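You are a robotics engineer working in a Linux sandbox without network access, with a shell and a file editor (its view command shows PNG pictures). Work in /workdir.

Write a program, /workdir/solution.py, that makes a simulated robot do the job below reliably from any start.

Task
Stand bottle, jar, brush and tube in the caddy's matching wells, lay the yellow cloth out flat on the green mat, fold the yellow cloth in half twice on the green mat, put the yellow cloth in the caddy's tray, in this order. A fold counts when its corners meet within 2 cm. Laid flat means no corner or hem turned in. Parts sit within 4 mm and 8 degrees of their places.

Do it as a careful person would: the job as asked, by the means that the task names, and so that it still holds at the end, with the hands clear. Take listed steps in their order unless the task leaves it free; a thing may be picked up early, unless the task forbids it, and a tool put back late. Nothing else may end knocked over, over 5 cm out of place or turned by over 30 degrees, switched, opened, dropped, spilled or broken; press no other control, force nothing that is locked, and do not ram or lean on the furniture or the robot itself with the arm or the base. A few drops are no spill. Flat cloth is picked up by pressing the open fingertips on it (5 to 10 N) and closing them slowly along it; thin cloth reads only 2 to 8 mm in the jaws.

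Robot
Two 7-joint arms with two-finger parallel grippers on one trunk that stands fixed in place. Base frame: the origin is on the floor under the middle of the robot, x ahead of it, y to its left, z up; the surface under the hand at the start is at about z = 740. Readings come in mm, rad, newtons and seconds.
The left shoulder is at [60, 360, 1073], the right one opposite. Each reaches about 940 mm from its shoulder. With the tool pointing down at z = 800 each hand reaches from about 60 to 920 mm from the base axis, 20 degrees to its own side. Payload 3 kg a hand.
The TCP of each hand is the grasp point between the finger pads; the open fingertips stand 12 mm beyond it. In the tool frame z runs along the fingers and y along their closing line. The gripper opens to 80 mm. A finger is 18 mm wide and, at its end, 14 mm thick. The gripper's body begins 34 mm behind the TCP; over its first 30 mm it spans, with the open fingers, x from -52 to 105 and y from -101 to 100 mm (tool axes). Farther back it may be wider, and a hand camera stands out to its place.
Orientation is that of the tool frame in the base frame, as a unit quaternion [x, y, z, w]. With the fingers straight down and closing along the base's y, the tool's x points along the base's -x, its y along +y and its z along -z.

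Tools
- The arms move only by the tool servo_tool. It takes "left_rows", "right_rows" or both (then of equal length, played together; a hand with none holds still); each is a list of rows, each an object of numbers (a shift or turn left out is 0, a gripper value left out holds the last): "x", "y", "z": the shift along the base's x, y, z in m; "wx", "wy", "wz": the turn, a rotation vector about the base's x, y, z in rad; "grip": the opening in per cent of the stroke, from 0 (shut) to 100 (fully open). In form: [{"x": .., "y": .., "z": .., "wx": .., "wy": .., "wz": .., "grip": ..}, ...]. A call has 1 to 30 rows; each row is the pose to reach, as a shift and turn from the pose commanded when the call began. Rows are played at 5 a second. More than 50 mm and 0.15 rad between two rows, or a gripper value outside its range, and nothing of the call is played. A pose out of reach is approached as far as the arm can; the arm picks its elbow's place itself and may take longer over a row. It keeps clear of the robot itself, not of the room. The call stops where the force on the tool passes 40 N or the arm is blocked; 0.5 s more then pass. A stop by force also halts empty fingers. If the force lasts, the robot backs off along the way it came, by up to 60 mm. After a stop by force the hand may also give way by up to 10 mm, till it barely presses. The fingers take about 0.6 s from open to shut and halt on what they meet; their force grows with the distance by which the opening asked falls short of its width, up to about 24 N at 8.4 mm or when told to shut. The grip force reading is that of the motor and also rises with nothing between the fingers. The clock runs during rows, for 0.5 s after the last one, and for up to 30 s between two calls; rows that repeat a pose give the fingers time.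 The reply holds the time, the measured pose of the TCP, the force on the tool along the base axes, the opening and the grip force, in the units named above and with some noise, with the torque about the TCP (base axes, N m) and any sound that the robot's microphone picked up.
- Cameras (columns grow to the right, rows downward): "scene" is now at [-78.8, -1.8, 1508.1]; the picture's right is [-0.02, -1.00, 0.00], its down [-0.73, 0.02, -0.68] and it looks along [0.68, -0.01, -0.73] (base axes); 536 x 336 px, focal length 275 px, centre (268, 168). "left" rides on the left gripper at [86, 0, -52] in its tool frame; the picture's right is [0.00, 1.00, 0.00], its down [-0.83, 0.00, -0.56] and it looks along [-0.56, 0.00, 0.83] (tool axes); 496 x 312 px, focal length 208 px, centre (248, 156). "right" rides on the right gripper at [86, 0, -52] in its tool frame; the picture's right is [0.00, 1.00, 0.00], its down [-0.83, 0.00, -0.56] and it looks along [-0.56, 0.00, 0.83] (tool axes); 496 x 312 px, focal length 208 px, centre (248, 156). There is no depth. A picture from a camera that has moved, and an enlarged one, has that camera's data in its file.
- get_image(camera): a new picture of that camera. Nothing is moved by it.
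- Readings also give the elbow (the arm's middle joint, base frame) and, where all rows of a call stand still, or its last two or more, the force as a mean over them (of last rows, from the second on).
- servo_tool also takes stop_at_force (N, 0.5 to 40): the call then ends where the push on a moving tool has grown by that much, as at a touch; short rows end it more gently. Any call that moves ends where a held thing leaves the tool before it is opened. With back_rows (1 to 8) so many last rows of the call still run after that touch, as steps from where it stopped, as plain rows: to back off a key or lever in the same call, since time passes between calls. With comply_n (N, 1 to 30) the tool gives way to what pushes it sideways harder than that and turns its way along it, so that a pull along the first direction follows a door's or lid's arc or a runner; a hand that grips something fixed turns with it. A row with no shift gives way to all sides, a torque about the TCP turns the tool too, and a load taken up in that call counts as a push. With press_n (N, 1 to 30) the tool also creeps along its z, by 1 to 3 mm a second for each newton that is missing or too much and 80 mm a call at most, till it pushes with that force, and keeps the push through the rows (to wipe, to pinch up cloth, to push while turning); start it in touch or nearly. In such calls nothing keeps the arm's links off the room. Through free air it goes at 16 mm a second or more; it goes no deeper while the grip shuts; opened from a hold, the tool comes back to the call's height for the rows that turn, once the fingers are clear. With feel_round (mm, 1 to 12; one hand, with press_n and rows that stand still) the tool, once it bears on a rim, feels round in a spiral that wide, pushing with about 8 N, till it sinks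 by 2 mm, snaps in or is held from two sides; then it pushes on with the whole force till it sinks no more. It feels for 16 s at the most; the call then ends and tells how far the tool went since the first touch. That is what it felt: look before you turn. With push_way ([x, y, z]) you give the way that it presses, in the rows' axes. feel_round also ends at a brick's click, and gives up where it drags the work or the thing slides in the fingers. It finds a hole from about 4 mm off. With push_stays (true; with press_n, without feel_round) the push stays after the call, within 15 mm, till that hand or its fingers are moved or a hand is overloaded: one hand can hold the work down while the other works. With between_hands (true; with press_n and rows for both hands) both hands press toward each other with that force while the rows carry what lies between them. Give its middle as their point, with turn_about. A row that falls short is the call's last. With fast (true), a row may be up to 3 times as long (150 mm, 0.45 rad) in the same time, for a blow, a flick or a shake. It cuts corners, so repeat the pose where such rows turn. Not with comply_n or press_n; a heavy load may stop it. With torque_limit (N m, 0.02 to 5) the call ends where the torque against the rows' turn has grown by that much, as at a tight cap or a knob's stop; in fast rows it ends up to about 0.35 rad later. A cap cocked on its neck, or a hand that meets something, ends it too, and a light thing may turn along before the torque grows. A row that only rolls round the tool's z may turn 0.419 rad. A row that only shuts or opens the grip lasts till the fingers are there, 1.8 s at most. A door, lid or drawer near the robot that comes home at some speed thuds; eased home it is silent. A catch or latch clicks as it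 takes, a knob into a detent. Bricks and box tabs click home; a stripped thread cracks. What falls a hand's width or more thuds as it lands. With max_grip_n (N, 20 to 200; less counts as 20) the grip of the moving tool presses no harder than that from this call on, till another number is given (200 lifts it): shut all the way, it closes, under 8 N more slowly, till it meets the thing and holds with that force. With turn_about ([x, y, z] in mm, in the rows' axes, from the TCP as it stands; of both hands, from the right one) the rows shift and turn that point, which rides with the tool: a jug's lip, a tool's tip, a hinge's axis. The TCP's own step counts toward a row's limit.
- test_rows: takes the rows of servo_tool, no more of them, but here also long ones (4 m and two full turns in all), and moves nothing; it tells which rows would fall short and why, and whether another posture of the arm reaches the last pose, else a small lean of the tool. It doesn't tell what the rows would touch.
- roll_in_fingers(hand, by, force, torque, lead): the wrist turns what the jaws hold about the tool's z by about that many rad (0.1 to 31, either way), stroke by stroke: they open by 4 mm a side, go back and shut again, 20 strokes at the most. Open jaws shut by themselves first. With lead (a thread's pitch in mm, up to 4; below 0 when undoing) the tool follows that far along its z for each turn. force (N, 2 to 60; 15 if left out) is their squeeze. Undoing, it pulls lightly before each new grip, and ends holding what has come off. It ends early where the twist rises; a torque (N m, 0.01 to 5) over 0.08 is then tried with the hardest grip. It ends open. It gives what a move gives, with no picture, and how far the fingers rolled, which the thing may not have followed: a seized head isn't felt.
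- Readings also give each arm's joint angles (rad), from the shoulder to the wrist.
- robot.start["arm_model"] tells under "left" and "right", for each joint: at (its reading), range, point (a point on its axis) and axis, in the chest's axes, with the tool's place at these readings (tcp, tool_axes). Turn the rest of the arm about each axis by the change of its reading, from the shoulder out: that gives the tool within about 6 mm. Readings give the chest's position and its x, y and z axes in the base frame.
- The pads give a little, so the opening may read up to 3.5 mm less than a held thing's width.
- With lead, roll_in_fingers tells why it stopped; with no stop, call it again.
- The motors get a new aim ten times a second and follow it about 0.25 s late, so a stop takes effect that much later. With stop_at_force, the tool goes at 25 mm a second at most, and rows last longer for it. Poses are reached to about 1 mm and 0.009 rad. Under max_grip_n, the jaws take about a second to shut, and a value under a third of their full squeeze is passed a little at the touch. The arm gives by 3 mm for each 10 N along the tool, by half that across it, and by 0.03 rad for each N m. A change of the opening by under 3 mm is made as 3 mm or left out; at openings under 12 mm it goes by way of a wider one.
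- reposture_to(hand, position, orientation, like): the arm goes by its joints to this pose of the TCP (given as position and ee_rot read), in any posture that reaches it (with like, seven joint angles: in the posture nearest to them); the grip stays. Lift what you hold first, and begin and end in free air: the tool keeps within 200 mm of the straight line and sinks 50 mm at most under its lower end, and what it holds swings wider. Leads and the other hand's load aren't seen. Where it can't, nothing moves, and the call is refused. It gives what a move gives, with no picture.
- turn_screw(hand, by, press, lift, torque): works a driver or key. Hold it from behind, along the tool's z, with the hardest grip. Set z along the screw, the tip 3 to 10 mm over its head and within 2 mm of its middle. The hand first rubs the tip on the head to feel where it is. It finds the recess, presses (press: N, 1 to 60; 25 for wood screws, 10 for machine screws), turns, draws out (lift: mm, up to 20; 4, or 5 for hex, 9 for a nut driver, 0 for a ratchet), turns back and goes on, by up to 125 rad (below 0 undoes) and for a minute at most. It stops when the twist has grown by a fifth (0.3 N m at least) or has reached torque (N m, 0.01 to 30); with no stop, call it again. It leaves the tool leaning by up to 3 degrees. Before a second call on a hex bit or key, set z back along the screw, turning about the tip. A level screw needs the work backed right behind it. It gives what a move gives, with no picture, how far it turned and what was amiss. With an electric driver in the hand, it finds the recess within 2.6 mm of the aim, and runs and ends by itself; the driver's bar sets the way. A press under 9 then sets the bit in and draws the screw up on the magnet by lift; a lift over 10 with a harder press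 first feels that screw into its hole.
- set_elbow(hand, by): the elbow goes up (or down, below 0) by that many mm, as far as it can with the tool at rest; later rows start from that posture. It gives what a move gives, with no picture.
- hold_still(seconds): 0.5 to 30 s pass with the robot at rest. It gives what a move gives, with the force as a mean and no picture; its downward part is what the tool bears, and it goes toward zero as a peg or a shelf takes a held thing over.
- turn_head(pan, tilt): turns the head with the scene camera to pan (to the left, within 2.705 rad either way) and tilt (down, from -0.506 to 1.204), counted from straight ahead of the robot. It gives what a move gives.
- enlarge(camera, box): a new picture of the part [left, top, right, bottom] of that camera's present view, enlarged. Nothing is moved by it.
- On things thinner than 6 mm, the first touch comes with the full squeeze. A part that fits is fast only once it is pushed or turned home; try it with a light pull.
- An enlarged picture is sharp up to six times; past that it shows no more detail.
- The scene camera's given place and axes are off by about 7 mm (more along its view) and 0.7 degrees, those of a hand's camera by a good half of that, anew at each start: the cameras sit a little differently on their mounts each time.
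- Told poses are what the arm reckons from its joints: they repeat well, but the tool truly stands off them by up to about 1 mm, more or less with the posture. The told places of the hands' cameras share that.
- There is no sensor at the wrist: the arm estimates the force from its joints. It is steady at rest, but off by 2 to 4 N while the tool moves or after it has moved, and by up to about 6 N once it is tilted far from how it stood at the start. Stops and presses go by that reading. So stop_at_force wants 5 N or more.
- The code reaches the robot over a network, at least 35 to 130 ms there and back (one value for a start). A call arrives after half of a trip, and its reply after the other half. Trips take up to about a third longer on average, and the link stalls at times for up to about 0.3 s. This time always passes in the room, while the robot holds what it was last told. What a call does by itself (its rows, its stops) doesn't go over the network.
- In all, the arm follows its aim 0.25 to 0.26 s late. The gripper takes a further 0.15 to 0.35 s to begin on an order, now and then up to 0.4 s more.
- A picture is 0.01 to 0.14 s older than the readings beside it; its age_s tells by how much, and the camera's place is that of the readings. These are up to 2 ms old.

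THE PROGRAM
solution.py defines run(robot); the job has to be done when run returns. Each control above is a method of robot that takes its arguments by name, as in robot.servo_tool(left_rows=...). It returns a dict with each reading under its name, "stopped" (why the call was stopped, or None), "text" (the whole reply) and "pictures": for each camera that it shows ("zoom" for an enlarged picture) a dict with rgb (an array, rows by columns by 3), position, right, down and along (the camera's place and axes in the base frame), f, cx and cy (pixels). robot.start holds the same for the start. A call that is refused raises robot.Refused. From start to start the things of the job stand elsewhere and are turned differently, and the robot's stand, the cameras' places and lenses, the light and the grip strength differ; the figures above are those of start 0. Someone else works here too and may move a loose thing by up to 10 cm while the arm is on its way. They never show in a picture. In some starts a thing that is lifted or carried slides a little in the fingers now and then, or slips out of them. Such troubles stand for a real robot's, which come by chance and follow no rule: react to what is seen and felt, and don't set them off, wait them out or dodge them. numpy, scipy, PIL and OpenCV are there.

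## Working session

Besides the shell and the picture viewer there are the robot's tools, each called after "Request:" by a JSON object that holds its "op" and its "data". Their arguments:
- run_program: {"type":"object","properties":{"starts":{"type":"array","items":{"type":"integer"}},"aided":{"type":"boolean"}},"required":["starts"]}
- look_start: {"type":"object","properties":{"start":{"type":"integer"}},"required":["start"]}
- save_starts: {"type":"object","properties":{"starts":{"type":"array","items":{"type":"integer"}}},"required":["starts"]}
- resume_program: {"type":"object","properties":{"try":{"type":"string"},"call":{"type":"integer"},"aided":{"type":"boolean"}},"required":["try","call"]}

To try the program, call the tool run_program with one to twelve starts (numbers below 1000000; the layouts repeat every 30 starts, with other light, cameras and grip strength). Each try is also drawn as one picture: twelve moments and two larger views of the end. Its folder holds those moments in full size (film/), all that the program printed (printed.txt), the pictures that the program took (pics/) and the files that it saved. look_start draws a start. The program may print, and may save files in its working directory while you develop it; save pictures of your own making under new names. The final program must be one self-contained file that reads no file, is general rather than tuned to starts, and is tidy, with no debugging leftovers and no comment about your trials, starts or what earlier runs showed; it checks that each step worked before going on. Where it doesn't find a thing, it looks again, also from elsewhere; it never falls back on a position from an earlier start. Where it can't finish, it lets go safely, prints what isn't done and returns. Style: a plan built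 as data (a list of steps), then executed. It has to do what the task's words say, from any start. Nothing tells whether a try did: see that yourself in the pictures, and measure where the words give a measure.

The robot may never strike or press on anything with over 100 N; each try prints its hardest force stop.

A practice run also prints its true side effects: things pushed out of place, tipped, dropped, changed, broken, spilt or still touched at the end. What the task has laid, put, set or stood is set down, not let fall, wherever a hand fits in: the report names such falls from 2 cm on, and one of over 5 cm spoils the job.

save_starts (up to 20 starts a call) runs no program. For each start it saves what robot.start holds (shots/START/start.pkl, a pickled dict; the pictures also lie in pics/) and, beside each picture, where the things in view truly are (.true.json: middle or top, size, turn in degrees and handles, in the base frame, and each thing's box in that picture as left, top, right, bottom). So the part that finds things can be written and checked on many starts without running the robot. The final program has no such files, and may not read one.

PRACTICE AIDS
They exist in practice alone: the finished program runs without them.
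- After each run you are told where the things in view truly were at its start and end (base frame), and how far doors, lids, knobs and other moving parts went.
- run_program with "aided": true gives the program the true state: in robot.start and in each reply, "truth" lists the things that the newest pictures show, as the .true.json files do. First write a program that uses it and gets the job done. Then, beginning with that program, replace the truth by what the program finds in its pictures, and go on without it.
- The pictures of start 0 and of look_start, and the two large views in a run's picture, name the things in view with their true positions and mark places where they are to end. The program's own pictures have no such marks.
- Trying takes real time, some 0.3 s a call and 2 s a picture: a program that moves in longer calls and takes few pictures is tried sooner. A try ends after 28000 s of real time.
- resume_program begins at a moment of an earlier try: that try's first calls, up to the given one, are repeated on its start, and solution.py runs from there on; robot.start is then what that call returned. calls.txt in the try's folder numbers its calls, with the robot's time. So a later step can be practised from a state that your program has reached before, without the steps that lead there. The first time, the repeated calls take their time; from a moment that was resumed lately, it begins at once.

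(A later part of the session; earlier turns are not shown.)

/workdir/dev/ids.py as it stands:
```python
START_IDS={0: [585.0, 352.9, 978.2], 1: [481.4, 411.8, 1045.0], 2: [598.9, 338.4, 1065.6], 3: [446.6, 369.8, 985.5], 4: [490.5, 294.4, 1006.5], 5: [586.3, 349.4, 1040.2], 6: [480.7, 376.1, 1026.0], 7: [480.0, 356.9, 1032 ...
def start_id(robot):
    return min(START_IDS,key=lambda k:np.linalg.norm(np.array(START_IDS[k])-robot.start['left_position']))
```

Request:
{"op": "run_program", "data": {"starts": [0,1,3,6,7,8,11,13,14,17,20,24], "aided": true}}

```text
start 0: the program ran to its end; ended at 105 s after 74 calls; force stops 0; side effects: none; picture: runs/026_start0/film.png
truly, at the start (base frame, mm): alcohol bottle middle [477.0, 152.0, 788.0], turned -45.0 degrees; flux jar middle [481.0, 7.0, 765.0], turned -45.0 degrees; dusting brush middle [407.0, 74.0, 783.0], turned -45.0 degrees; swab tube middle [548.0, 81.0, 778.0], turned -45.0 degrees; yellow cloth middle [819.0, -204.0, 758.0], its own corners [[892.0, -138.0, 741.0], [866.0, -225.0, 741.0], [788.0, -258.0, 744.0], [729.0, -131.0, 741.0]], 21% lying open; caddy's tray top [481.0, 78.0, 744.0], turned -45.0 degrees; cleaning caddy middle [506.0, 103.0, 751.0], turned -45.0 degrees
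truly, at the end (base frame, mm): alcohol bottle middle [524.0, 239.0, 788.0], turned -41.0 degrees; flux jar middle [503.0, 125.0, 766.0], turned -48.0 degrees; dusting brush middle [612.0, 151.0, 783.0], turned -44.0 degrees; swab tube middle [563.0, 89.0, 755.0], turned -21.0 degrees; yellow cloth middle [819.0, -204.0, 758.0], its own corners [[892.0, -138.0, 741.0], [866.0, -225.0, 741.0], [788.0, -258.0, 744.0], [729.0, -131.0, 741.0]], 21% lying open; green mat top [827.0, -191.0, 740.0], turned -45.0 degrees; caddy's tray top [481.0, 78.0, 744.0], turned -45.0 degrees; cleaning caddy middle [506.0, 103.0, 751.0], turned -45.0 degrees

start 1: the program ran to its end; ended at 106 s after 74 calls; force stops 0; side effects: none; picture: runs/026_start1/film.png
truly, at the start (base frame, mm): alcohol bottle middle [477.0, 223.0, 788.0], turned -45.0 degrees; flux jar middle [481.0, 78.0, 765.0], turned -45.0 degrees; dusting brush middle [407.0, 145.0, 783.0], turned -45.0 degrees; swab tube middle [548.0, 152.0, 778.0], turned -45.0 degrees; yellow cloth middle [819.0, -133.0, 758.0], its own corners [[892.0, -68.0, 741.0], [866.0, -154.0, 741.0], [788.0, -187.0, 744.0], [729.0, -60.0, 741.0]], 21% lying open; green mat top [827.0, -120.0, 740.0], turned -45.0 degrees; caddy's tray top [481.0, 148.0, 744.0], turned -45.0 degrees; cleaning caddy middle [506.0, 173.0, 751.0], turned -45.0 degrees
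truly, at the end (base frame, mm): alcohol bottle middle [517.0, 294.0, 804.0], turned -45.0 degrees; flux jar middle [584.0, 164.0, 766.0], turned -139.0 degrees; dusting brush middle [657.0, 227.0, 765.0], turned -92.0 degrees; swab tube middle [572.0, 114.0, 754.0], turned 124.0 degrees; yellow cloth middle [819.0, -133.0, 758.0], its own corners [[892.0, -68.0, 741.0], [866.0, -154.0, 741.0], [788.0, -187.0, 744.0], [729.0, -60.0, 741.0]], 21% lying open; green mat top [827.0, -120.0, 740.0], turned -45.0 degrees; caddy's tray top [481.0, 149.0, 744.0], turned -45.0 degrees; cleaning caddy middle [506.0, 173.0, 751.0], turned -45.0 degrees

start 3: the program ran to its end; ended at 105 s after 75 calls; force stops 0; side effects: none; picture: runs/026_start3/film.png
truly, at the start (base frame, mm): alcohol bottle middle [442.0, 187.0, 788.0], turned -45.0 degrees; flux jar middle [445.0, 42.0, 765.0], turned -45.0 degrees; dusting brush middle [371.0, 110.0, 783.0], turned -45.0 degrees; swab tube middle [513.0, 117.0, 778.0], turned -45.0 degrees; yellow cloth middle [784.0, -168.0, 758.0], its own corners [[857.0, -103.0, 741.0], [831.0, -190.0, 741.0], [752.0, -223.0, 744.0], [694.0, -95.0, 741.0]], 21% lying open; green mat top [792.0, -156.0, 740.0], turned -45.0 degrees; caddy's tray top [445.0, 113.0, 744.0], turned -45.0 degrees; cleaning caddy middle [470.0, 138.0, 751.0], turned -45.0 degrees
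truly, at the end (base frame, mm): alcohol bottle middle [480.0, 258.0, 805.0], turned -44.0 degrees; flux jar middle [539.0, 234.0, 773.0], turned -38.0 degrees; dusting brush middle [595.0, 233.0, 761.0], turned -59.0 degrees; swab tube middle [574.0, 139.0, 796.0], turned -45.0 degrees; yellow cloth middle [784.0, -168.0, 758.0], its own corners [[857.0, -103.0, 741.0], [831.0, -190.0, 741.0], [752.0, -223.0, 744.0], [694.0, -95.0, 741.0]], 21% lying open; green mat top [792.0, -156.0, 740.0], turned -45.0 degrees; caddy's tray top [446.0, 113.0, 744.0], turned -45.0 degrees; cleaning caddy middle [470.0, 138.0, 751.0], turned -45.0 degrees

start 6: the program ran to its end; ended at 104 s after 75 calls; force stops 0; side effects: none; picture: runs/026_start6/film.png
truly, at the start (base frame, mm): alcohol bottle middle [442.0, 187.0, 788.0], turned -45.0 degrees; flux jar middle [445.0, 42.0, 765.0], turned -45.0 degrees; dusting brush middle [371.0, 110.0, 783.0], turned -45.0 degrees; swab tube middle [513.0, 117.0, 778.0], turned -45.0 degrees; yellow cloth middle [784.0, -168.0, 758.0], its own corners [[857.0, -103.0, 741.0], [831.0, -190.0, 741.0], [752.0, -223.0, 744.0], [694.0, -95.0, 741.0]], 21% lying open; green mat top [792.0, -156.0, 740.0], turned -45.0 degrees; caddy's tray top [445.0, 113.0, 744.0], turned -45.0 degrees; cleaning caddy middle [470.0, 138.0, 751.0], turned -45.0 degrees
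truly, at the end (base frame, mm): alcohol bottle middle [658.0, 305.0, 758.0], turned 172.0 degrees; flux jar middle [479.0, 103.0, 765.0], turned -37.0 degrees; dusting brush middle [599.0, 246.0, 756.0], turned -34.0 degrees; swab tube middle [592.0, 162.0, 770.0], turned 4.0 degrees; yellow cloth middle [784.0, -168.0, 758.0], its own corners [[857.0, -103.0, 741.0], [831.0, -190.0, 741.0], [752.0, -223.0, 744.0], [694.0, -95.0, 741.0]], 21% lying open; green mat top [792.0, -156.0, 740.0], turned -45.0 degrees; caddy's tray top [445.0, 113.0, 744.0], turned -45.0 degrees; cleaning caddy middle [470.0, 138.0, 751.0], turned -45.0 degrees

start 7: the program ran to its end; ended at 105 s after 74 calls; force stops 0; side effects: none; picture: runs/026_start7/film.png
truly, at the start (base frame, mm): alcohol bottle middle [477.0, 223.0, 788.0], turned -45.0 degrees; flux jar middle [481.0, 78.0, 765.0], turned -45.0 degrees; dusting brush middle [407.0, 145.0, 783.0], turned -45.0 degrees; swab tube middle [548.0, 152.0, 778.0], turned -45.0 degrees; yellow cloth middle [819.0, -133.0, 758.0], its own corners [[892.0, -68.0, 741.0], [866.0, -154.0, 741.0], [788.0, -187.0, 744.0], [729.0, -60.0, 741.0]], 21% lying open; green mat top [827.0, -120.0, 740.0], turned -45.0 degrees; caddy's tray top [481.0, 148.0, 744.0], turned -45.0 degrees; cleaning caddy middle [506.0, 173.0, 751.0], turned -45.0 degrees
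truly, at the end (base frame, mm): alcohol bottle middle [479.0, 267.0, 762.0], turned -43.0 degrees; flux jar middle [542.0, 206.0, 766.0], turned -40.0 degrees; dusting brush middle [570.0, 266.0, 758.0], turned 47.0 degrees; swab tube middle [609.0, 170.0, 755.0], turned 138.0 degrees; yellow cloth middle [819.0, -133.0, 758.0], its own corners [[892.0, -68.0, 741.0], [866.0, -154.0, 741.0], [788.0, -187.0, 744.0], [729.0, -60.0, 741.0]], 21% lying open; green mat top [827.0, -120.0, 740.0], turned -45.0 degrees; caddy's tray top [508.0, 197.0, 744.0], turned -43.0 degrees; cleaning caddy middle [532.0, 222.0, 751.0], turned -43.0 degrees

start 8: the program ran to its end; ended at 106 s after 75 calls; force stops 0; side effects: none; picture: runs/026_start8/film.png
truly, at the start (base frame, mm): alcohol bottle middle [442.0, 258.0, 788.0], turned -45.0 degrees; flux jar middle [445.0, 113.0, 765.0], turned -45.0 degrees; dusting brush middle [371.0, 180.0, 783.0], turned -45.0 degrees; swab tube middle [513.0, 187.0, 778.0], turned -45.0 degrees; yellow cloth middle [784.0, -98.0, 758.0], its own corners [[857.0, -32.0, 741.0], [831.0, -119.0, 741.0], [752.0, -152.0, 744.0], [694.0, -24.0, 741.0]], 21% lying open; green mat top [792.0, -85.0, 740.0], turned -45.0 degrees; caddy's tray top [445.0, 184.0, 744.0], turned -45.0 degrees; cleaning caddy middle [470.0, 209.0, 751.0], turned -45.0 degrees
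truly, at the end (base frame, mm): alcohol bottle middle [474.0, 317.0, 788.0], turned -41.0 degrees; flux jar middle [503.0, 274.0, 766.0], turned -8.0 degrees; dusting brush middle [535.0, 242.0, 783.0], turned -45.0 degrees; swab tube middle [540.0, 210.0, 755.0], turned -95.0 degrees; yellow cloth middle [784.0, -98.0, 758.0], its own corners [[857.0, -32.0, 741.0], [831.0, -119.0, 741.0], [752.0, -152.0, 744.0], [694.0, -24.0, 741.0]], 21% lying open; green mat top [792.0, -85.0, 740.0], turned -45.0 degrees; caddy's tray top [463.0, 205.0, 744.0], turned -44.0 degrees; cleaning caddy middle [487.0, 230.0, 751.0], turned -44.0 degrees

start 11: the program ran to its end; ended at 105 s after 75 calls; force stops 0; side effects: none; picture: runs/026_start11/film.png
truly, at the start (base frame, mm): alcohol bottle middle [477.0, 152.0, 788.0], turned -45.0 degrees; flux jar middle [481.0, 7.0, 765.0], turned -45.0 degrees; dusting brush middle [407.0, 74.0, 783.0], turned -45.0 degrees; swab tube middle [548.0, 81.0, 778.0], turned -45.0 degrees; yellow cloth middle [819.0, -204.0, 758.0], its own corners [[892.0, -138.0, 741.0], [866.0, -225.0, 741.0], [788.0, -258.0, 744.0], [729.0, -131.0, 741.0]], 21% lying open; caddy's tray top [481.0, 78.0, 744.0], turned -45.0 degrees; cleaning caddy middle [506.0, 103.0, 751.0], turned -45.0 degrees
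truly, at the end (base frame, mm): alcohol bottle middle [568.0, 266.0, 788.0], turned -37.0 degrees; flux jar middle [601.0, 149.0, 765.0], turned -28.0 degrees; dusting brush middle [567.0, 134.0, 783.0], turned -46.0 degrees; swab tube middle [692.0, 175.0, 760.0], turned -54.0 degrees; yellow cloth middle [819.0, -204.0, 758.0], its own corners [[892.0, -138.0, 741.0], [866.0, -225.0, 741.0], [788.0, -258.0, 744.0], [729.0, -131.0, 741.0]], 21% lying open; green mat top [827.0, -191.0, 740.0], turned -45.0 degrees; caddy's tray top [525.0, 105.0, 744.0], turned -45.0 degrees; cleaning caddy middle [550.0, 130.0, 751.0], turned -45.0 degrees

start 13: the program ran to its end; ended at 113 s after 75 calls; force stops 0; side effects: none; picture: runs/026_start13/film.png
truly, at the start (base frame, mm): alcohol bottle middle [442.0, 187.0, 788.0], turned -45.0 degrees; flux jar middle [445.0, 42.0, 765.0], turned -45.0 degrees; dusting brush middle [371.0, 110.0, 783.0], turned -45.0 degrees; swab tube middle [513.0, 117.0, 778.0], turned -45.0 degrees; yellow cloth middle [784.0, -168.0, 758.0], its own corners [[857.0, -103.0, 741.0], [831.0, -190.0, 741.0], [752.0, -223.0, 744.0], [694.0, -95.0, 741.0]], 21% lying open; green mat top [792.0, -156.0, 740.0], turned -45.0 degrees; caddy's tray top [445.0, 113.0, 744.0], turned -45.0 degrees; cleaning caddy middle [470.0, 138.0, 751.0], turned -45.0 degrees
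truly, at the end (base frame, mm): alcohol bottle middle [414.0, 182.0, 762.0], turned -45.0 degrees; flux jar middle [536.0, 232.0, 773.0], turned -40.0 degrees; dusting brush middle [563.0, 183.0, 799.0], turned -45.0 degrees; swab tube middle [620.0, 186.0, 759.0], turned -15.0 degrees; yellow cloth middle [784.0, -168.0, 758.0], its own corners [[857.0, -103.0, 741.0], [831.0, -190.0, 741.0], [752.0, -223.0, 744.0], [694.0, -95.0, 741.0]], 21% lying open; green mat top [792.0, -156.0, 740.0], turned -45.0 degrees; caddy's tray top [445.0, 113.0, 744.0], turned -45.0 degrees; cleaning caddy middle [470.0, 138.0, 751.0], turned -45.0 degrees

start 14: the program ran to its end; ended at 105 s after 75 calls; force stops 0; side effects: none; picture: runs/026_start14/film.png
truly, at the start (base frame, mm): alcohol bottle middle [477.0, 152.0, 788.0], turned -45.0 degrees; flux jar middle [481.0, 7.0, 765.0], turned -45.0 degrees; dusting brush middle [407.0, 74.0, 783.0], turned -45.0 degrees; swab tube middle [548.0, 81.0, 778.0], turned -45.0 degrees; yellow cloth middle [819.0, -204.0, 758.0], its own corners [[892.0, -138.0, 741.0], [866.0, -225.0, 741.0], [788.0, -258.0, 744.0], [729.0, -131.0, 741.0]], 21% lying open; green mat top [827.0, -191.0, 740.0], turned -45.0 degrees; caddy's tray top [481.0, 78.0, 744.0], turned -45.0 degrees; cleaning caddy middle [506.0, 103.0, 751.0], turned -45.0 degrees
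truly, at the end (base frame, mm): alcohol bottle middle [497.0, 190.0, 762.0], turned -44.0 degrees; flux jar middle [540.0, 152.0, 765.0], turned -49.0 degrees; dusting brush middle [574.0, 158.0, 758.0], turned -148.0 degrees; swab tube middle [683.0, 182.0, 760.0], turned -55.0 degrees; yellow cloth middle [819.0, -204.0, 758.0], its own corners [[892.0, -138.0, 741.0], [866.0, -225.0, 741.0], [788.0, -258.0, 744.0], [729.0, -131.0, 741.0]], 21% lying open; green mat top [827.0, -191.0, 740.0], turned -45.0 degrees; caddy's tray top [518.0, 111.0, 744.0], turned -44.0 degrees; cleaning caddy middle [542.0, 136.0, 751.0], turned -44.0 degrees

start 17: the program ran to its end; ended at 104 s after 74 calls; force stops 0; side effects: none; picture: runs/026_start17/film.png
truly, at the start (base frame, mm): alcohol bottle middle [407.0, 223.0, 788.0], turned -45.0 degrees; flux jar middle [410.0, 78.0, 765.0], turned -45.0 degrees; dusting brush middle [336.0, 145.0, 783.0], turned -45.0 degrees; swab tube middle [477.0, 152.0, 778.0], turned -45.0 degrees; yellow cloth middle [749.0, -133.0, 758.0], its own corners [[822.0, -68.0, 741.0], [795.0, -154.0, 741.0], [717.0, -187.0, 744.0], [659.0, -60.0, 741.0]], 21% lying open; green mat top [757.0, -120.0, 740.0], turned -45.0 degrees; caddy's tray top [410.0, 148.0, 744.0], turned -45.0 degrees; cleaning caddy middle [435.0, 173.0, 751.0], turned -45.0 degrees
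truly, at the end (base frame, mm): alcohol bottle middle [493.0, 376.0, 759.0], turned -30.0 degrees; flux jar middle [503.0, 271.0, 773.0], turned -44.0 degrees; dusting brush middle [498.0, 309.0, 762.0], turned 128.0 degrees; swab tube middle [505.0, 126.0, 754.0], turned 114.0 degrees; yellow cloth middle [749.0, -133.0, 758.0], its own corners [[822.0, -68.0, 741.0], [795.0, -154.0, 741.0], [717.0, -187.0, 744.0], [659.0, -60.0, 741.0]], 21% lying open; green mat top [757.0, -120.0, 740.0], turned -45.0 degrees; caddy's tray top [413.0, 153.0, 744.0], turned -45.0 degrees; cleaning caddy middle [437.0, 177.0, 751.0], turned -45.0 degrees

start 20: the program ran to its end; ended at 102 s after 74 calls; force stops 0; side effects: none; picture: runs/026_start20/film.png
truly, at the start (base frame, mm): alcohol bottle middle [477.0, 152.0, 788.0], turned -45.0 degrees; flux jar middle [481.0, 7.0, 765.0], turned -45.0 degrees; dusting brush middle [407.0, 74.0, 783.0], turned -45.0 degrees; swab tube middle [548.0, 81.0, 778.0], turned -45.0 degrees; yellow cloth middle [819.0, -204.0, 758.0], its own corners [[892.0, -138.0, 741.0], [866.0, -225.0, 741.0], [788.0, -258.0, 744.0], [729.0, -131.0, 741.0]], 21% lying open; green mat top [827.0, -191.0, 740.0], turned -45.0 degrees; caddy's tray top [481.0, 78.0, 744.0], turned -45.0 degrees; cleaning caddy middle [506.0, 103.0, 751.0], turned -45.0 degrees
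truly, at the end (base frame, mm): alcohol bottle middle [525.0, 239.0, 788.0], turned -44.0 degrees; flux jar middle [573.0, 198.0, 773.0], turned -16.0 degrees; dusting brush middle [670.0, 161.0, 763.0], turned 114.0 degrees; swab tube middle [575.0, 96.0, 764.0], turned -22.0 degrees; yellow cloth middle [819.0, -204.0, 758.0], its own corners [[892.0, -138.0, 741.0], [866.0, -225.0, 741.0], [788.0, -258.0, 744.0], [729.0, -131.0, 741.0]], 21% lying open; green mat top [827.0, -191.0, 740.0], turned -45.0 degrees; caddy's tray top [481.0, 78.0, 744.0], turned -45.0 degrees; cleaning caddy middle [506.0, 103.0, 751.0], turned -45.0 degrees

start 24: the program ran to its end; ended at 107 s after 74 calls; force stops 0; side effects: none; picture: runs/026_start24/film.png
truly, at the start (base frame, mm): alcohol bottle middle [407.0, 223.0, 788.0], turned -45.0 degrees; flux jar middle [410.0, 78.0, 765.0], turned -45.0 degrees; dusting brush middle [336.0, 145.0, 783.0], turned -45.0 degrees; swab tube middle [477.0, 152.0, 778.0], turned -45.0 degrees; yellow cloth middle [749.0, -133.0, 758.0], its own corners [[822.0, -68.0, 741.0], [795.0, -154.0, 741.0], [717.0, -187.0, 744.0], [659.0, -60.0, 741.0]], 21% lying open; green mat top [757.0, -120.0, 740.0], turned -45.0 degrees; caddy's tray top [410.0, 148.0, 744.0], turned -45.0 degrees; cleaning caddy middle [435.0, 173.0, 751.0], turned -45.0 degrees
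truly, at the end (base frame, mm): alcohol bottle middle [443.0, 294.0, 805.0], turned -49.0 degrees; flux jar middle [486.0, 242.0, 783.0], turned -43.0 degrees; dusting brush middle [586.0, 272.0, 756.0], turned 153.0 degrees; swab tube middle [473.0, 161.0, 755.0], turned -21.0 degrees; yellow cloth middle [749.0, -133.0, 758.0], its own corners [[822.0, -68.0, 741.0], [795.0, -154.0, 741.0], [717.0, -187.0, 744.0], [659.0, -60.0, 741.0]], 21% lying open; green mat top [757.0, -120.0, 740.0], turned -45.0 degrees; caddy's tray top [410.0, 148.0, 744.0], turned -45.0 degrees; cleaning caddy middle [435.0, 173.0, 751.0], turned -45.0 degrees
```

```bash
cd /workdir; grep -h "TRUTH" runs/026_start0/log.txt | head -2 | cut -c1-400; for d in runs/026_*; do echo -n "${d#*start}: "; grep -E "^drop|SETBACK|TRUTH" $d/log.txt | sed -E "s/TRUTH.*'tilt': ([0-9]+).*/tilt\1;/; s/^drop //; s/SETBACK.*held thing.*/SLIP/" | cut -c1-50 | tr '\n' ' '; echo; done
```

```text
TRUTH brush {'name': 'dusting brush', 'centre': [613.0, 151.0, 783.0], 'size': [28.0, 28.0, 78.0], 'yaw': -44.0, 'tilt': 0, 'foot_top_z': [744.0, 822.0]}
TRUTH bottle {'name': 'alcohol bottle', 'centre': [524.0, 239.0, 788.0], 'size': [36.0, 36.0, 88.0], 'yaw': -41.0, 'tilt': 0, 'foot_top_z': [744.0, 832.0]}
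0: brush 7.84 tilt0; bottle 6.81 tilt0; jar 49.1 tilt90; SETBACK the jaws did not close on the tube tilt90; 
1: bottle 13.06 tilt0; jar 56.28 tilt90; brush 19.97 tilt109; SETBACK the jaws did not close on the tube tilt90; 
11: tube 31.26 tilt106; jar 7.52 SLIP tilt0; bottle 13.25 tilt0; brush 47.58 tilt0; 
13: tube 40.06 tilt105; brush 17.71 tilt0; jar 10.09 tilt34; bottle 52.38 tilt90; 
14: bottle 40.43 tilt90; tube 42.12 tilt108; brush 34.73 SLIP tilt0; jar 35.06 tilt0; 
17: bottle 33.33 tilt6; brush 22.49 tilt73; jar 17.39 tilt38; SETBACK the jaws did not close on the tube tilt90; 
20: bottle 11.96 tilt0; jar 33.7 tilt6; SETBACK the jaws did not close on the tube tilt72; brush 24.33 tilt106; 
24: brush 31.75 tilt94; jar 32.84 tilt9; SETBACK the jaws did not close on the tube tilt90; bottle 33.65 tilt7; 
3: tube 39.65 tilt0; brush 32.08 tilt103; jar 10.99 tilt55; bottle 27.22 tilt7; 
6: bottle 24.08 tilt106; tube 21.73 tilt79; jar 58.33 SLIP tilt0; brush 34.35 tilt94; 
7: bottle 44.01 tilt90; brush 16.09 tilt90; jar 21.91 tilt90; SETBACK the jaws did not close on the tube tilt90; 
8: tube 19.39 tilt90; jar 47.79 tilt88; brush 44.97 tilt0; bottle 25.16 tilt0; 
```

```bash
cd /workdir; ls; ls src dev; wc -l src/*.py; cat dev/x_cloth.py; cat dev/build.sh
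```

```text
__pycache__
dev
pics
runs
shots
solution.py
src
start0
tmp
dev:
arms.py
base0.py
build.sh
chain.py
dbg.py
ed.py
ids.py
ik.py
last.sh
lib1.py
lib2.py
mock.py
mock_script.py
off.py
pads.py
pushed.py
sheet.py
sum.py
throws.py
vo.py
vs.py
vt.py
x_cloth.py
x_data.py
x_drop.py
x_items.py
x_lib.py
x_reach.py
x_rub.py
x_unfold.py

src:
10_base.py
20_see.py
30_items.py
40_shape.py
50_hold.py
60_fold.py
90_run.py
  371 src/10_base.py
  193 src/20_see.py
  257 src/30_items.py
  151 src/40_shape.py
  215 src/50_hold.py
  242 src/60_fold.py
   68 src/90_run.py
 1497 total
ITEMS_TOO=False; TIME_LIMIT=380
def VARIANT(s):
    return {'CREASE_OPENING':[50.,40.,60.][s%3]}
#!/bin/bash
# dev/build.sh [extra.py]: dev build (with logging);  dev/build.sh final : clean build
cd /workdir
if [ "$1" = final ]; then cat src/*.py | grep -v '#D$' > solution.py
else cat src/*.py dev/dbg.py dev/ids.py "$@" > solution.py; fi
python -m py_compile solution.py
```

```bash
cd /workdir; cat src/10_base.py src/90_run.py
```

```text
"""Stands four things in a caddy's wells, then spreads a cloth on a mat, folds it twice and lays it in the tray.

Lengths are in mm and angles in rad, in the base frame. A pose is (x, y, z, lean x, lean y, yaw): the fingers
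point down, are turned by the yaw (0: closing along y, camera towards the robot) and then lean that way.
"""
from contextlib import suppress
from dataclasses import dataclass, replace
from functools import cached_property, partial
from itertools import islice
from typing import Callable

import cv2
import numpy as np
from scipy import ndimage, optimize
from scipy.spatial.transform import Rotation

LEFT, RIGHT = "left", "right"
HANDS = (LEFT, RIGHT)
OTHER = {LEFT: RIGHT, RIGHT: LEFT}
UP = np.array([0.0, 0.0, 1.0])
TABLE = 740.0
FINGERTIP = 12.0
STROKE = 80.0
SHOULDER = {LEFT: np.array([60.0, 360.0, 1073.0]), RIGHT: np.array([60.0, -360.0, 1073.0])}
PARKING = {LEFT: (450.0, 400.0, 1050.0), RIGHT: (480.0, -450.0, 1050.0)}
YAW_RANGE = {LEFT: (-3.45, 1.9), RIGHT: (-1.9, 3.45)}
FINGERS_DOWN = Rotation.from_quat([0, 1, 0, 0])


class Setback(Exception):
    """A step went otherwise than meant; it may be tried again."""


# ---------------------------------------------------------------- geometry

def unit(vector):
    return np.asarray(vector, float) / np.linalg.norm(vector)


def heading(vector):
    return float(np.arctan2(vector[1], vector[0]))


def towards(angle):
    return np.array([np.cos(angle), np.sin(angle), 0.0])


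def wrapped(angle):
    return (angle + np.pi) % (2 * np.pi) - np.pi


def level(point, z):
    return np.array([point[0], point[1], z], float)


def apart(a, b):
    """The distance of two points as seen from above."""
    return float(np.hypot(a[0] - b[0], a[1] - b[1]))


def pose(point, yaw, lean=0.0, lean_heading=0.0):
    return np.r_[point, lean * towards(lean_heading)[:2], yaw]


def shifted(p, shift):
    return np.r_[p[:3] + shift, p[3:]]


def rotation(p):
    return Rotation.from_rotvec([p[4], -p[3], 0]) * Rotation.from_euler("z", p[5]) * FINGERS_DOWN


def bearing(hand, point):
    return heading(np.asarray(point)[:2] - SHOULDER[hand][:2])


def within_reach(hand, p, spare=19.0):
    """The wrist lies 207 mm behind the TCP and 88 mm to its side, at most 719 mm from the shoulder."""
    axis = rotation(p).apply(UP)
    arm = p[:3] - 207 * axis - SHOULDER[hand]
    along = arm @ axis
    return np.hypot(np.linalg.norm(arm - along * axis) - 88, along) < 719 - spare


def reaching(hand, p):
    """The pose, with the fingers leant away from the shoulder as little as the arm needs to get there."""
    for lean in np.arange(0, 1.2, 0.03):
        leant = p + pose(np.zeros(3), 0.0, lean, bearing(hand, p))
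        if within_reach(hand, leant):
            return leant
    raise Setback(f"a place is beyond the reach of the {hand} hand")


def yaw_choices(hand, point, yaw, period=2 * np.pi):
    """The turns that equal the yaw up to the period and that the wrist can make at this point."""
    low, high = bearing(hand, point) + np.array(YAW_RANGE[hand])
    return [y for y in yaw + period * np.arange(-5, 6) if low <= y <= high]


@dataclass
class Frame:
    """A level frame: u runs along its heading, v to the left of that, heights count from the table."""
    origin: np.ndarray
    angle: float

    @property
    def u(self):
        return towards(self.angle)

    @property
    def v(self):
        return towards(self.angle + np.pi / 2)

    def at(self, u, v, height=0.0):
        u, v, height = (np.asarray(a, float)[..., None] for a in (u, v, height))
        return level(self.origin, TABLE) + u * self.u + v * self.v + height * UP

    def local(self, point):
        offset = np.asarray(point)[..., :2] - self.origin[:2]
        return np.stack([offset @ self.u[:2], offset @ self.v[:2]], -1)


# ---------------------------------------------------------------- arms

class Arms:
    """Moves the hands along paths of poses and keeps the newest readings."""

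    def __init__(self, robot):
        self.robot = robot
        self.readings = robot.start
        self.yaw = {hand: 0.0 for hand in HANDS}
        self.grip_limit = 200

    def position(self, hand):
        return np.array(self.readings[f"{hand}_position"], float)

    def rotation(self, hand):
        return Rotation.from_quat(self.readings[f"{hand}_ee_rot"])

    def width(self, hand):
        return self.readings[f"{hand}_gripper_width"]

    def squeeze(self, hand):
        return self.readings[f"{hand}_grip_force"]

    def force(self, hand):
        return np.array(self.readings[f"{hand}_wrist_force"], float)

    def height(self, hand):
        return self.position(hand)[2] - TABLE

    def span(self):
        return apart(*map(self.position, HANDS))

    def holds(self, hand):
        return self.width(hand) > 0.7 and self.squeeze(hand) > 2

    def pose(self, hand):
        axis = self.rotation(hand).apply(UP)
        p = pose(self.position(hand), 0.0, np.arccos(np.clip(-axis[2], -1, 1)), heading(axis))
        upright = Rotation.from_rotvec([-p[4], p[3], 0]) * self.rotation(hand) * FINGERS_DOWN.inv()
        p[5] = self.yaw[hand] + wrapped(upright.as_rotvec()[2] - self.yaw[hand])
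        return p

    def play(self, rows, **options):
        """One call of servo_tool; gives the reason of a stop, or None."""
        self.readings = self.robot.servo_tool(**{f"{hand}_rows": r for hand, r in rows.items()}, **options)
        trace(self, rows, options)  #D
        return self.readings["stopped"]

    def jaws(self, openings, **options):
        """Goes through the openings (mm; one or a list for each hand) without moving the arms."""
        return self.play({hand: [{"grip": float(100 * w / STROKE)} for w in np.atleast_1d(widths)]
                          for hand, widths in openings.items()}, **options)

    def rest(self, seconds):
        self.readings = self.robot.hold_still(seconds=seconds)

    def unwind(self, hand):
        """Gives an arm its plain posture back where the upper arm has rolled away from it. Only in free air."""
        if abs(self.readings[f"{hand}_joint angles"][2]) > 0.45:
            p = self.pose(hand)
            plain = [bearing(hand, p), 0.0, 0.0, 2.1, 0.0, 1.0, float(bearing(hand, p) - p[5])]
            with suppress(self.robot.Refused):
                self.readings = self.robot.reposture_to(hand=hand, position=p[:3].tolist(),
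                                                        orientation=rotation(p).as_quat().tolist(), like=plain)
            log(" unwound", hand, self.readings["time"], np.array(self.readings[f"{hand}_joint angles"]))  #D

    def move(self, paths, step=45.0, gently=False, dwell=0, opening=None, may_stop=False, **options):
        """Leads each hand through its poses, by at most step mm a row. Gives the reason of a stop, or None."""
        ways = {hand: np.vstack([self.pose(hand), np.atleast_2d(path)]) for hand, path in paths.items()}
        costs = np.max([[self._rows_needed(a, b, step) for a, b in zip(way, way[1:])] for way in ways.values()], 0)
        marks = np.r_[0, np.cumsum(costs)]
        count = int(np.ceil(marks[-1])) + (3 if gently else 0)
        speeds = np.minimum(np.minimum(np.arange(count) + 1, count - np.arange(count)), 4 if gently else 1)
        times = marks[-1] * np.r_[0, np.cumsum(speeds) / speeds.sum(), [1] * dwell]
        samples = {hand: np.stack([np.interp(times, marks, column) for column in way.T], 1)
                   for hand, way in ways.items()}
        return self.follow(samples, opening, may_stop, **options)

    def follow(self, samples, opening=None, may_stop=False, **options):
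        """Plays one row for each pose but the first, which is where the hand stands."""
        for first in range(0, max(map(len, samples.values())) - 1, 30):
            parts = {hand: np.array(poses[first:first + 31]) for hand, poses in samples.items()}
            stop = self.play({hand: [self._row(poses[0], p, (opening or {}).get(hand)) for p in poses[1:]]
                              for hand, poses in parts.items()}, **options)
            for hand, poses in parts.items():
                self._follow_yaw(hand, poses)
            if stop and may_stop:
                return stop
            if stop or not all(self._is_at(hand, poses[-1]) for hand, poses in parts.items()):
                raise Setback(stop or "an arm fell short of its aim")
        return None

    def shift(self, hands, shift, **options):
        return self.move({hand: shifted(self.pose(hand), shift) for hand in hands}, **options)

    def _is_at(self, hand, p):
        turn = (self.rotation(hand) * rotation(p).inv()).magnitude()
        return np.linalg.norm(self.position(hand) - p[:3]) < 12 and turn < 0.1

    def _follow_yaw(self, hand, poses):
        misfits = [np.linalg.norm(p[:3] - self.position(hand))
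                   + 300 * (self.rotation(hand) * rotation(p).inv()).magnitude() for p in poses]
        self.yaw[hand] = poses[int(np.argmin(misfits)), 5]

    @staticmethod
    def _rows_needed(a, b, step):
        turn = 20 * max((rotation(p + (b - a) / 20) * rotation(p).inv()).magnitude() for p in (a, (a + b) / 2, b))
        return max(np.linalg.norm(b[:3] - a[:3]) / step, turn / 0.14, 1e-3)

    @staticmethod
    def _row(start, p, opening):
        change = np.r_[(p[:3] - start[:3]) / 1000, (rotation(p) * rotation(start).inv()).as_rotvec()]
        row = dict(zip(("x", "y", "z", "wx", "wy", "wz"), map(float, change)))
        if opening is not None:
            row["grip"] = float(100 * opening / STROKE)
        return row


# ---------------------------------------------------------------- pictures

class View:
    """A picture with its camera."""

    def __init__(self, picture, shift=0.0, white=None):
        self.rgb = np.asarray(picture["rgb"], np.float32)
        self.white = self._brightest_tone() if white is None else white
        self.position = np.array(picture["position"], float) + shift
        self.axes = np.array([picture["right"], picture["down"], picture["along"]], float)
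        self.focal = picture["f"]
        self.centre = np.array([picture["cx"], picture["cy"]], float)
        self.hidden = np.zeros(self.rgb.shape[:2], np.float32)

    def _brightest_tone(self):
        light = self.rgb.sum(2)
        low, high = np.percentile(light, [85, 97])
        return np.median(self.rgb[(light >= low) & (light <= high)], 0)

    @cached_property
    def tones(self):
        """Logarithms, against white, of each pixel's lightness, of red over green and of blue over green."""
        r, g, b = np.moveaxis(np.log((cv2.GaussianBlur(self.rgb, (0, 0), 0.6) + 6) / (self.white + 6)), -1, 0)
        return np.dstack([(r + g + b) / 3, r - g, b - g]).astype(np.float32)

    def likeness(self, tone):
        """How well each pixel fits a tone, from 0 to 1."""
        middle, spread = np.array(tone, np.float32)
        return np.exp(-0.5 * (((self.tones - middle) / spread) ** 2).sum(2))

    def project(self, points):
        seen = (np.asarray(points, float) - self.position) @ self.axes.T
        return self.centre + self.focal * seen[..., :2] / np.maximum(seen[..., 2:], 1.0)

    def rays(self, pixels):
        slopes = (np.asarray(pixels, float) - self.centre) / self.focal
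        return np.concatenate([slopes, np.ones_like(slopes[..., :1])], -1) @ self.axes

    def on_level(self, pixels, z):
        rays = self.rays(pixels)
        return self.position + rays * (z - self.position[2]) / rays[..., 2:]

    def sample(self, image, points, outside=0.0):
        """The image's values where a grid of points shows in it."""
        pixels = (self.project(points) - 0.5).astype(np.float32)
        return cv2.remap(image, pixels[..., 0], pixels[..., 1], cv2.INTER_LINEAR, borderValue=(outside,) * 4)

    def hide(self, points):
        """Marks what lies behind the hull of the points as not shown."""
        if ((points - self.position) @ self.axes[2]).min() > 20:
            cv2.fillConvexPoly(self.hidden, cv2.convexHull(self.project(points).astype(np.int32)), 1.0)

    def shows(self, points):
        return self.sample(self.hidden, points, outside=1.0) < 0.01


class Grid:
    """A square raster in a level frame, for pictures that are redrawn as seen from straight above."""

    def __init__(self, frame, half, cell):
        self.frame, self.cell = frame, cell
        self.steps = np.arange(-half, half + cell / 2, cell)

    def points(self, height):
        return self.frame.at(*np.meshgrid(self.steps, self.steps), height)

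    def place(self, column_row, height=0.0):
        u, v = np.moveaxis(self.steps[0] + self.cell * np.asarray(column_row, float), -1, 0)
        return self.frame.at(u, v, height)


class Cameras:
    """Takes pictures, and corrects each hand camera's place by where it sees the finger pads."""

    PADS_APART = 94.0
    PADS_MIDDLE = np.array([-2.6, 0.2, 3.6])

    def __init__(self, arms):
        self.arms = arms
        self.error = {hand: np.zeros(3) for hand in HANDS}
        self.white = {}

    def look(self, camera, around=None):
        """A picture; enlarged to the given points, if there are any."""
        shift = self.arms.rotation(camera).apply(self.error[camera]) if camera in HANDS else 0.0
        view = View(self.arms.robot.get_image(camera=camera)["pictures"][camera], shift, self.white.get(camera))
        if around is not None:
            pixels, size = view.project(around), view.rgb.shape[1::-1]
            box = np.r_[np.clip(pixels.min(0), 0, np.subtract(size, 20)), np.clip(pixels.max(0), 20, size)]
            reply = self.arms.robot.enlarge(camera=camera, box=[int(b) for b in box])
            view = View(reply["pictures"]["zoom"], shift, view.white)
        for hand in HANDS:
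            self._hide_fingers(view, hand)
        keep(self.arms, camera, view)  #D
        return view

    def calibrate(self, hand):
        """The jaws have to be open, before a ground that is lighter than the pads, with the table in view."""
        self.error[hand] = np.zeros(3)
        self.white.pop(hand, None)
        view = self.look(hand)
        light = cv2.GaussianBlur(view.rgb.max(2), (0, 0), 0.7)
        middles, areas = [], []
        for left, right in ((95, 200), (296, 400)):
            part = light[190:305, left:right]
            dark = ndimage.binary_opening(part < 1.3 * np.percentile(part, 5) + 22, np.ones((3, 3)))
            rows, columns = np.nonzero(largest_patch(dark))
            middles.append([columns.mean() + left + 0.5, rows.mean() + 190.5])
            areas.append(len(rows))
        rays = view.rays(middles)
        seen = view.position + rays.mean(0) * self.PADS_APART / np.linalg.norm(rays[0] - rays[1])
        error = self.PADS_MIDDLE - self.arms.rotation(hand).inv().apply(seen - self.arms.position(hand))
        shapes = np.array(areas) / (middles[1][0] - middles[0][0]) ** 2
        log("error", hand, error, shapes * 1000)  #D
        if np.linalg.norm(error) > 22 or shapes.min() < 0.034 or shapes.max() > 0.05:
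            raise Setback(f"the {hand} camera does not show the finger pads clearly")
        self.error[hand], self.white[hand] = error, view.white

    def _hide_fingers(self, view, hand):
        gap = self.arms.width(hand) / 2
        for side in (-1, 1):
            tip = [(x, side * (gap + y), FINGERTIP + 2) for x in (-11, 11) for y in (-2, 17)]
            root = [(x, side * (gap + y), -30) for x in (-20, 24) for y in (-2, 40)]
            view.hide(self.arms.position(hand) + self.arms.rotation(hand).apply(tip + root))


def largest_patch(mask):
    labels, count = ndimage.label(mask)
    return labels == 1 + np.argmax(np.bincount(labels.ravel(), minlength=2)[1:]) if count else mask


# ---------------------------------------------------------------- the plan

TIME_LIMIT = 3000.0


@dataclass
class Step:
    """Both act and check raise a Setback where something is amiss."""
    name: str
    act: Callable
    check: Callable
    tries: int
    builds_on_last: bool = False


def make_plan(bench, stowing, folding):
    return [
        Step("find the mat and the caddy", bench.look_round, bench.survey_caddy, 4),
        *[Step(f"stand the {item.name} in its well", partial(stowing.stand, item), partial(stowing.check, item), 8)
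          for item in ITEMS],
        Step("find the cloth", bench.survey_mat, folding.survey, 3),
        Step("lay the cloth out flat on the mat", folding.lay_out, folding.check_flat, 40),
        Step("fold the cloth in half", partial(folding.fold, LONG_CREASE, 0), folding.check_half, 10, builds_on_last=True),
        Step("fold the cloth in half again", partial(folding.fold, SHORT_CREASE, 1), folding.check_quarter, 8, builds_on_last=True),
        Step("put the cloth in the tray", folding.put_away, folding.check_put_away, 6, builds_on_last=True),
    ]


def succeeds(robot, name, *actions):
    try:
        for action in actions:
            action()
    except (Setback, robot.Refused) as trouble:
        setback(name, trouble)  #D
        return False
    return True


def execute(robot, plan, arms, recover):
    """Works through the plan. After a setback it goes back to the last step whose result is still there."""
    index = 0
    while index < len(plan) and plan[index].tries > 0 and arms.readings["time"] < TIME_LIMIT:
        step = plan[index]
        step.tries -= 1
        if succeeds(robot, step.name, step.act):
            if succeeds(robot, step.name, step.check):
                done(step.name, arms)  #D
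                index += 1
                continue
        else:
            succeeds(robot, "let go", recover)
            if not step.builds_on_last and succeeds(robot, step.name, step.check):
                index += 1
                continue
        while plan[index].builds_on_last and not succeeds(robot, plan[index - 1].name, plan[index - 1].check):
            index -= 1
    return plan[index:]


def run(robot):
    robot = prepare(robot)  #D
    bench = Bench(robot)
    stowing, folding = Stowing(bench), Folding(bench)
    plan = make_plan(bench, stowing, folding)
    plan = trimmed(plan, bench, folding)  #D
    left_over = execute(robot, plan, bench.arms, folding.let_go)
    succeeds(robot, "let go", folding.let_go)
    print("Not done: " + "; ".join(step.name for step in left_over) if left_over else "All is done.")
```

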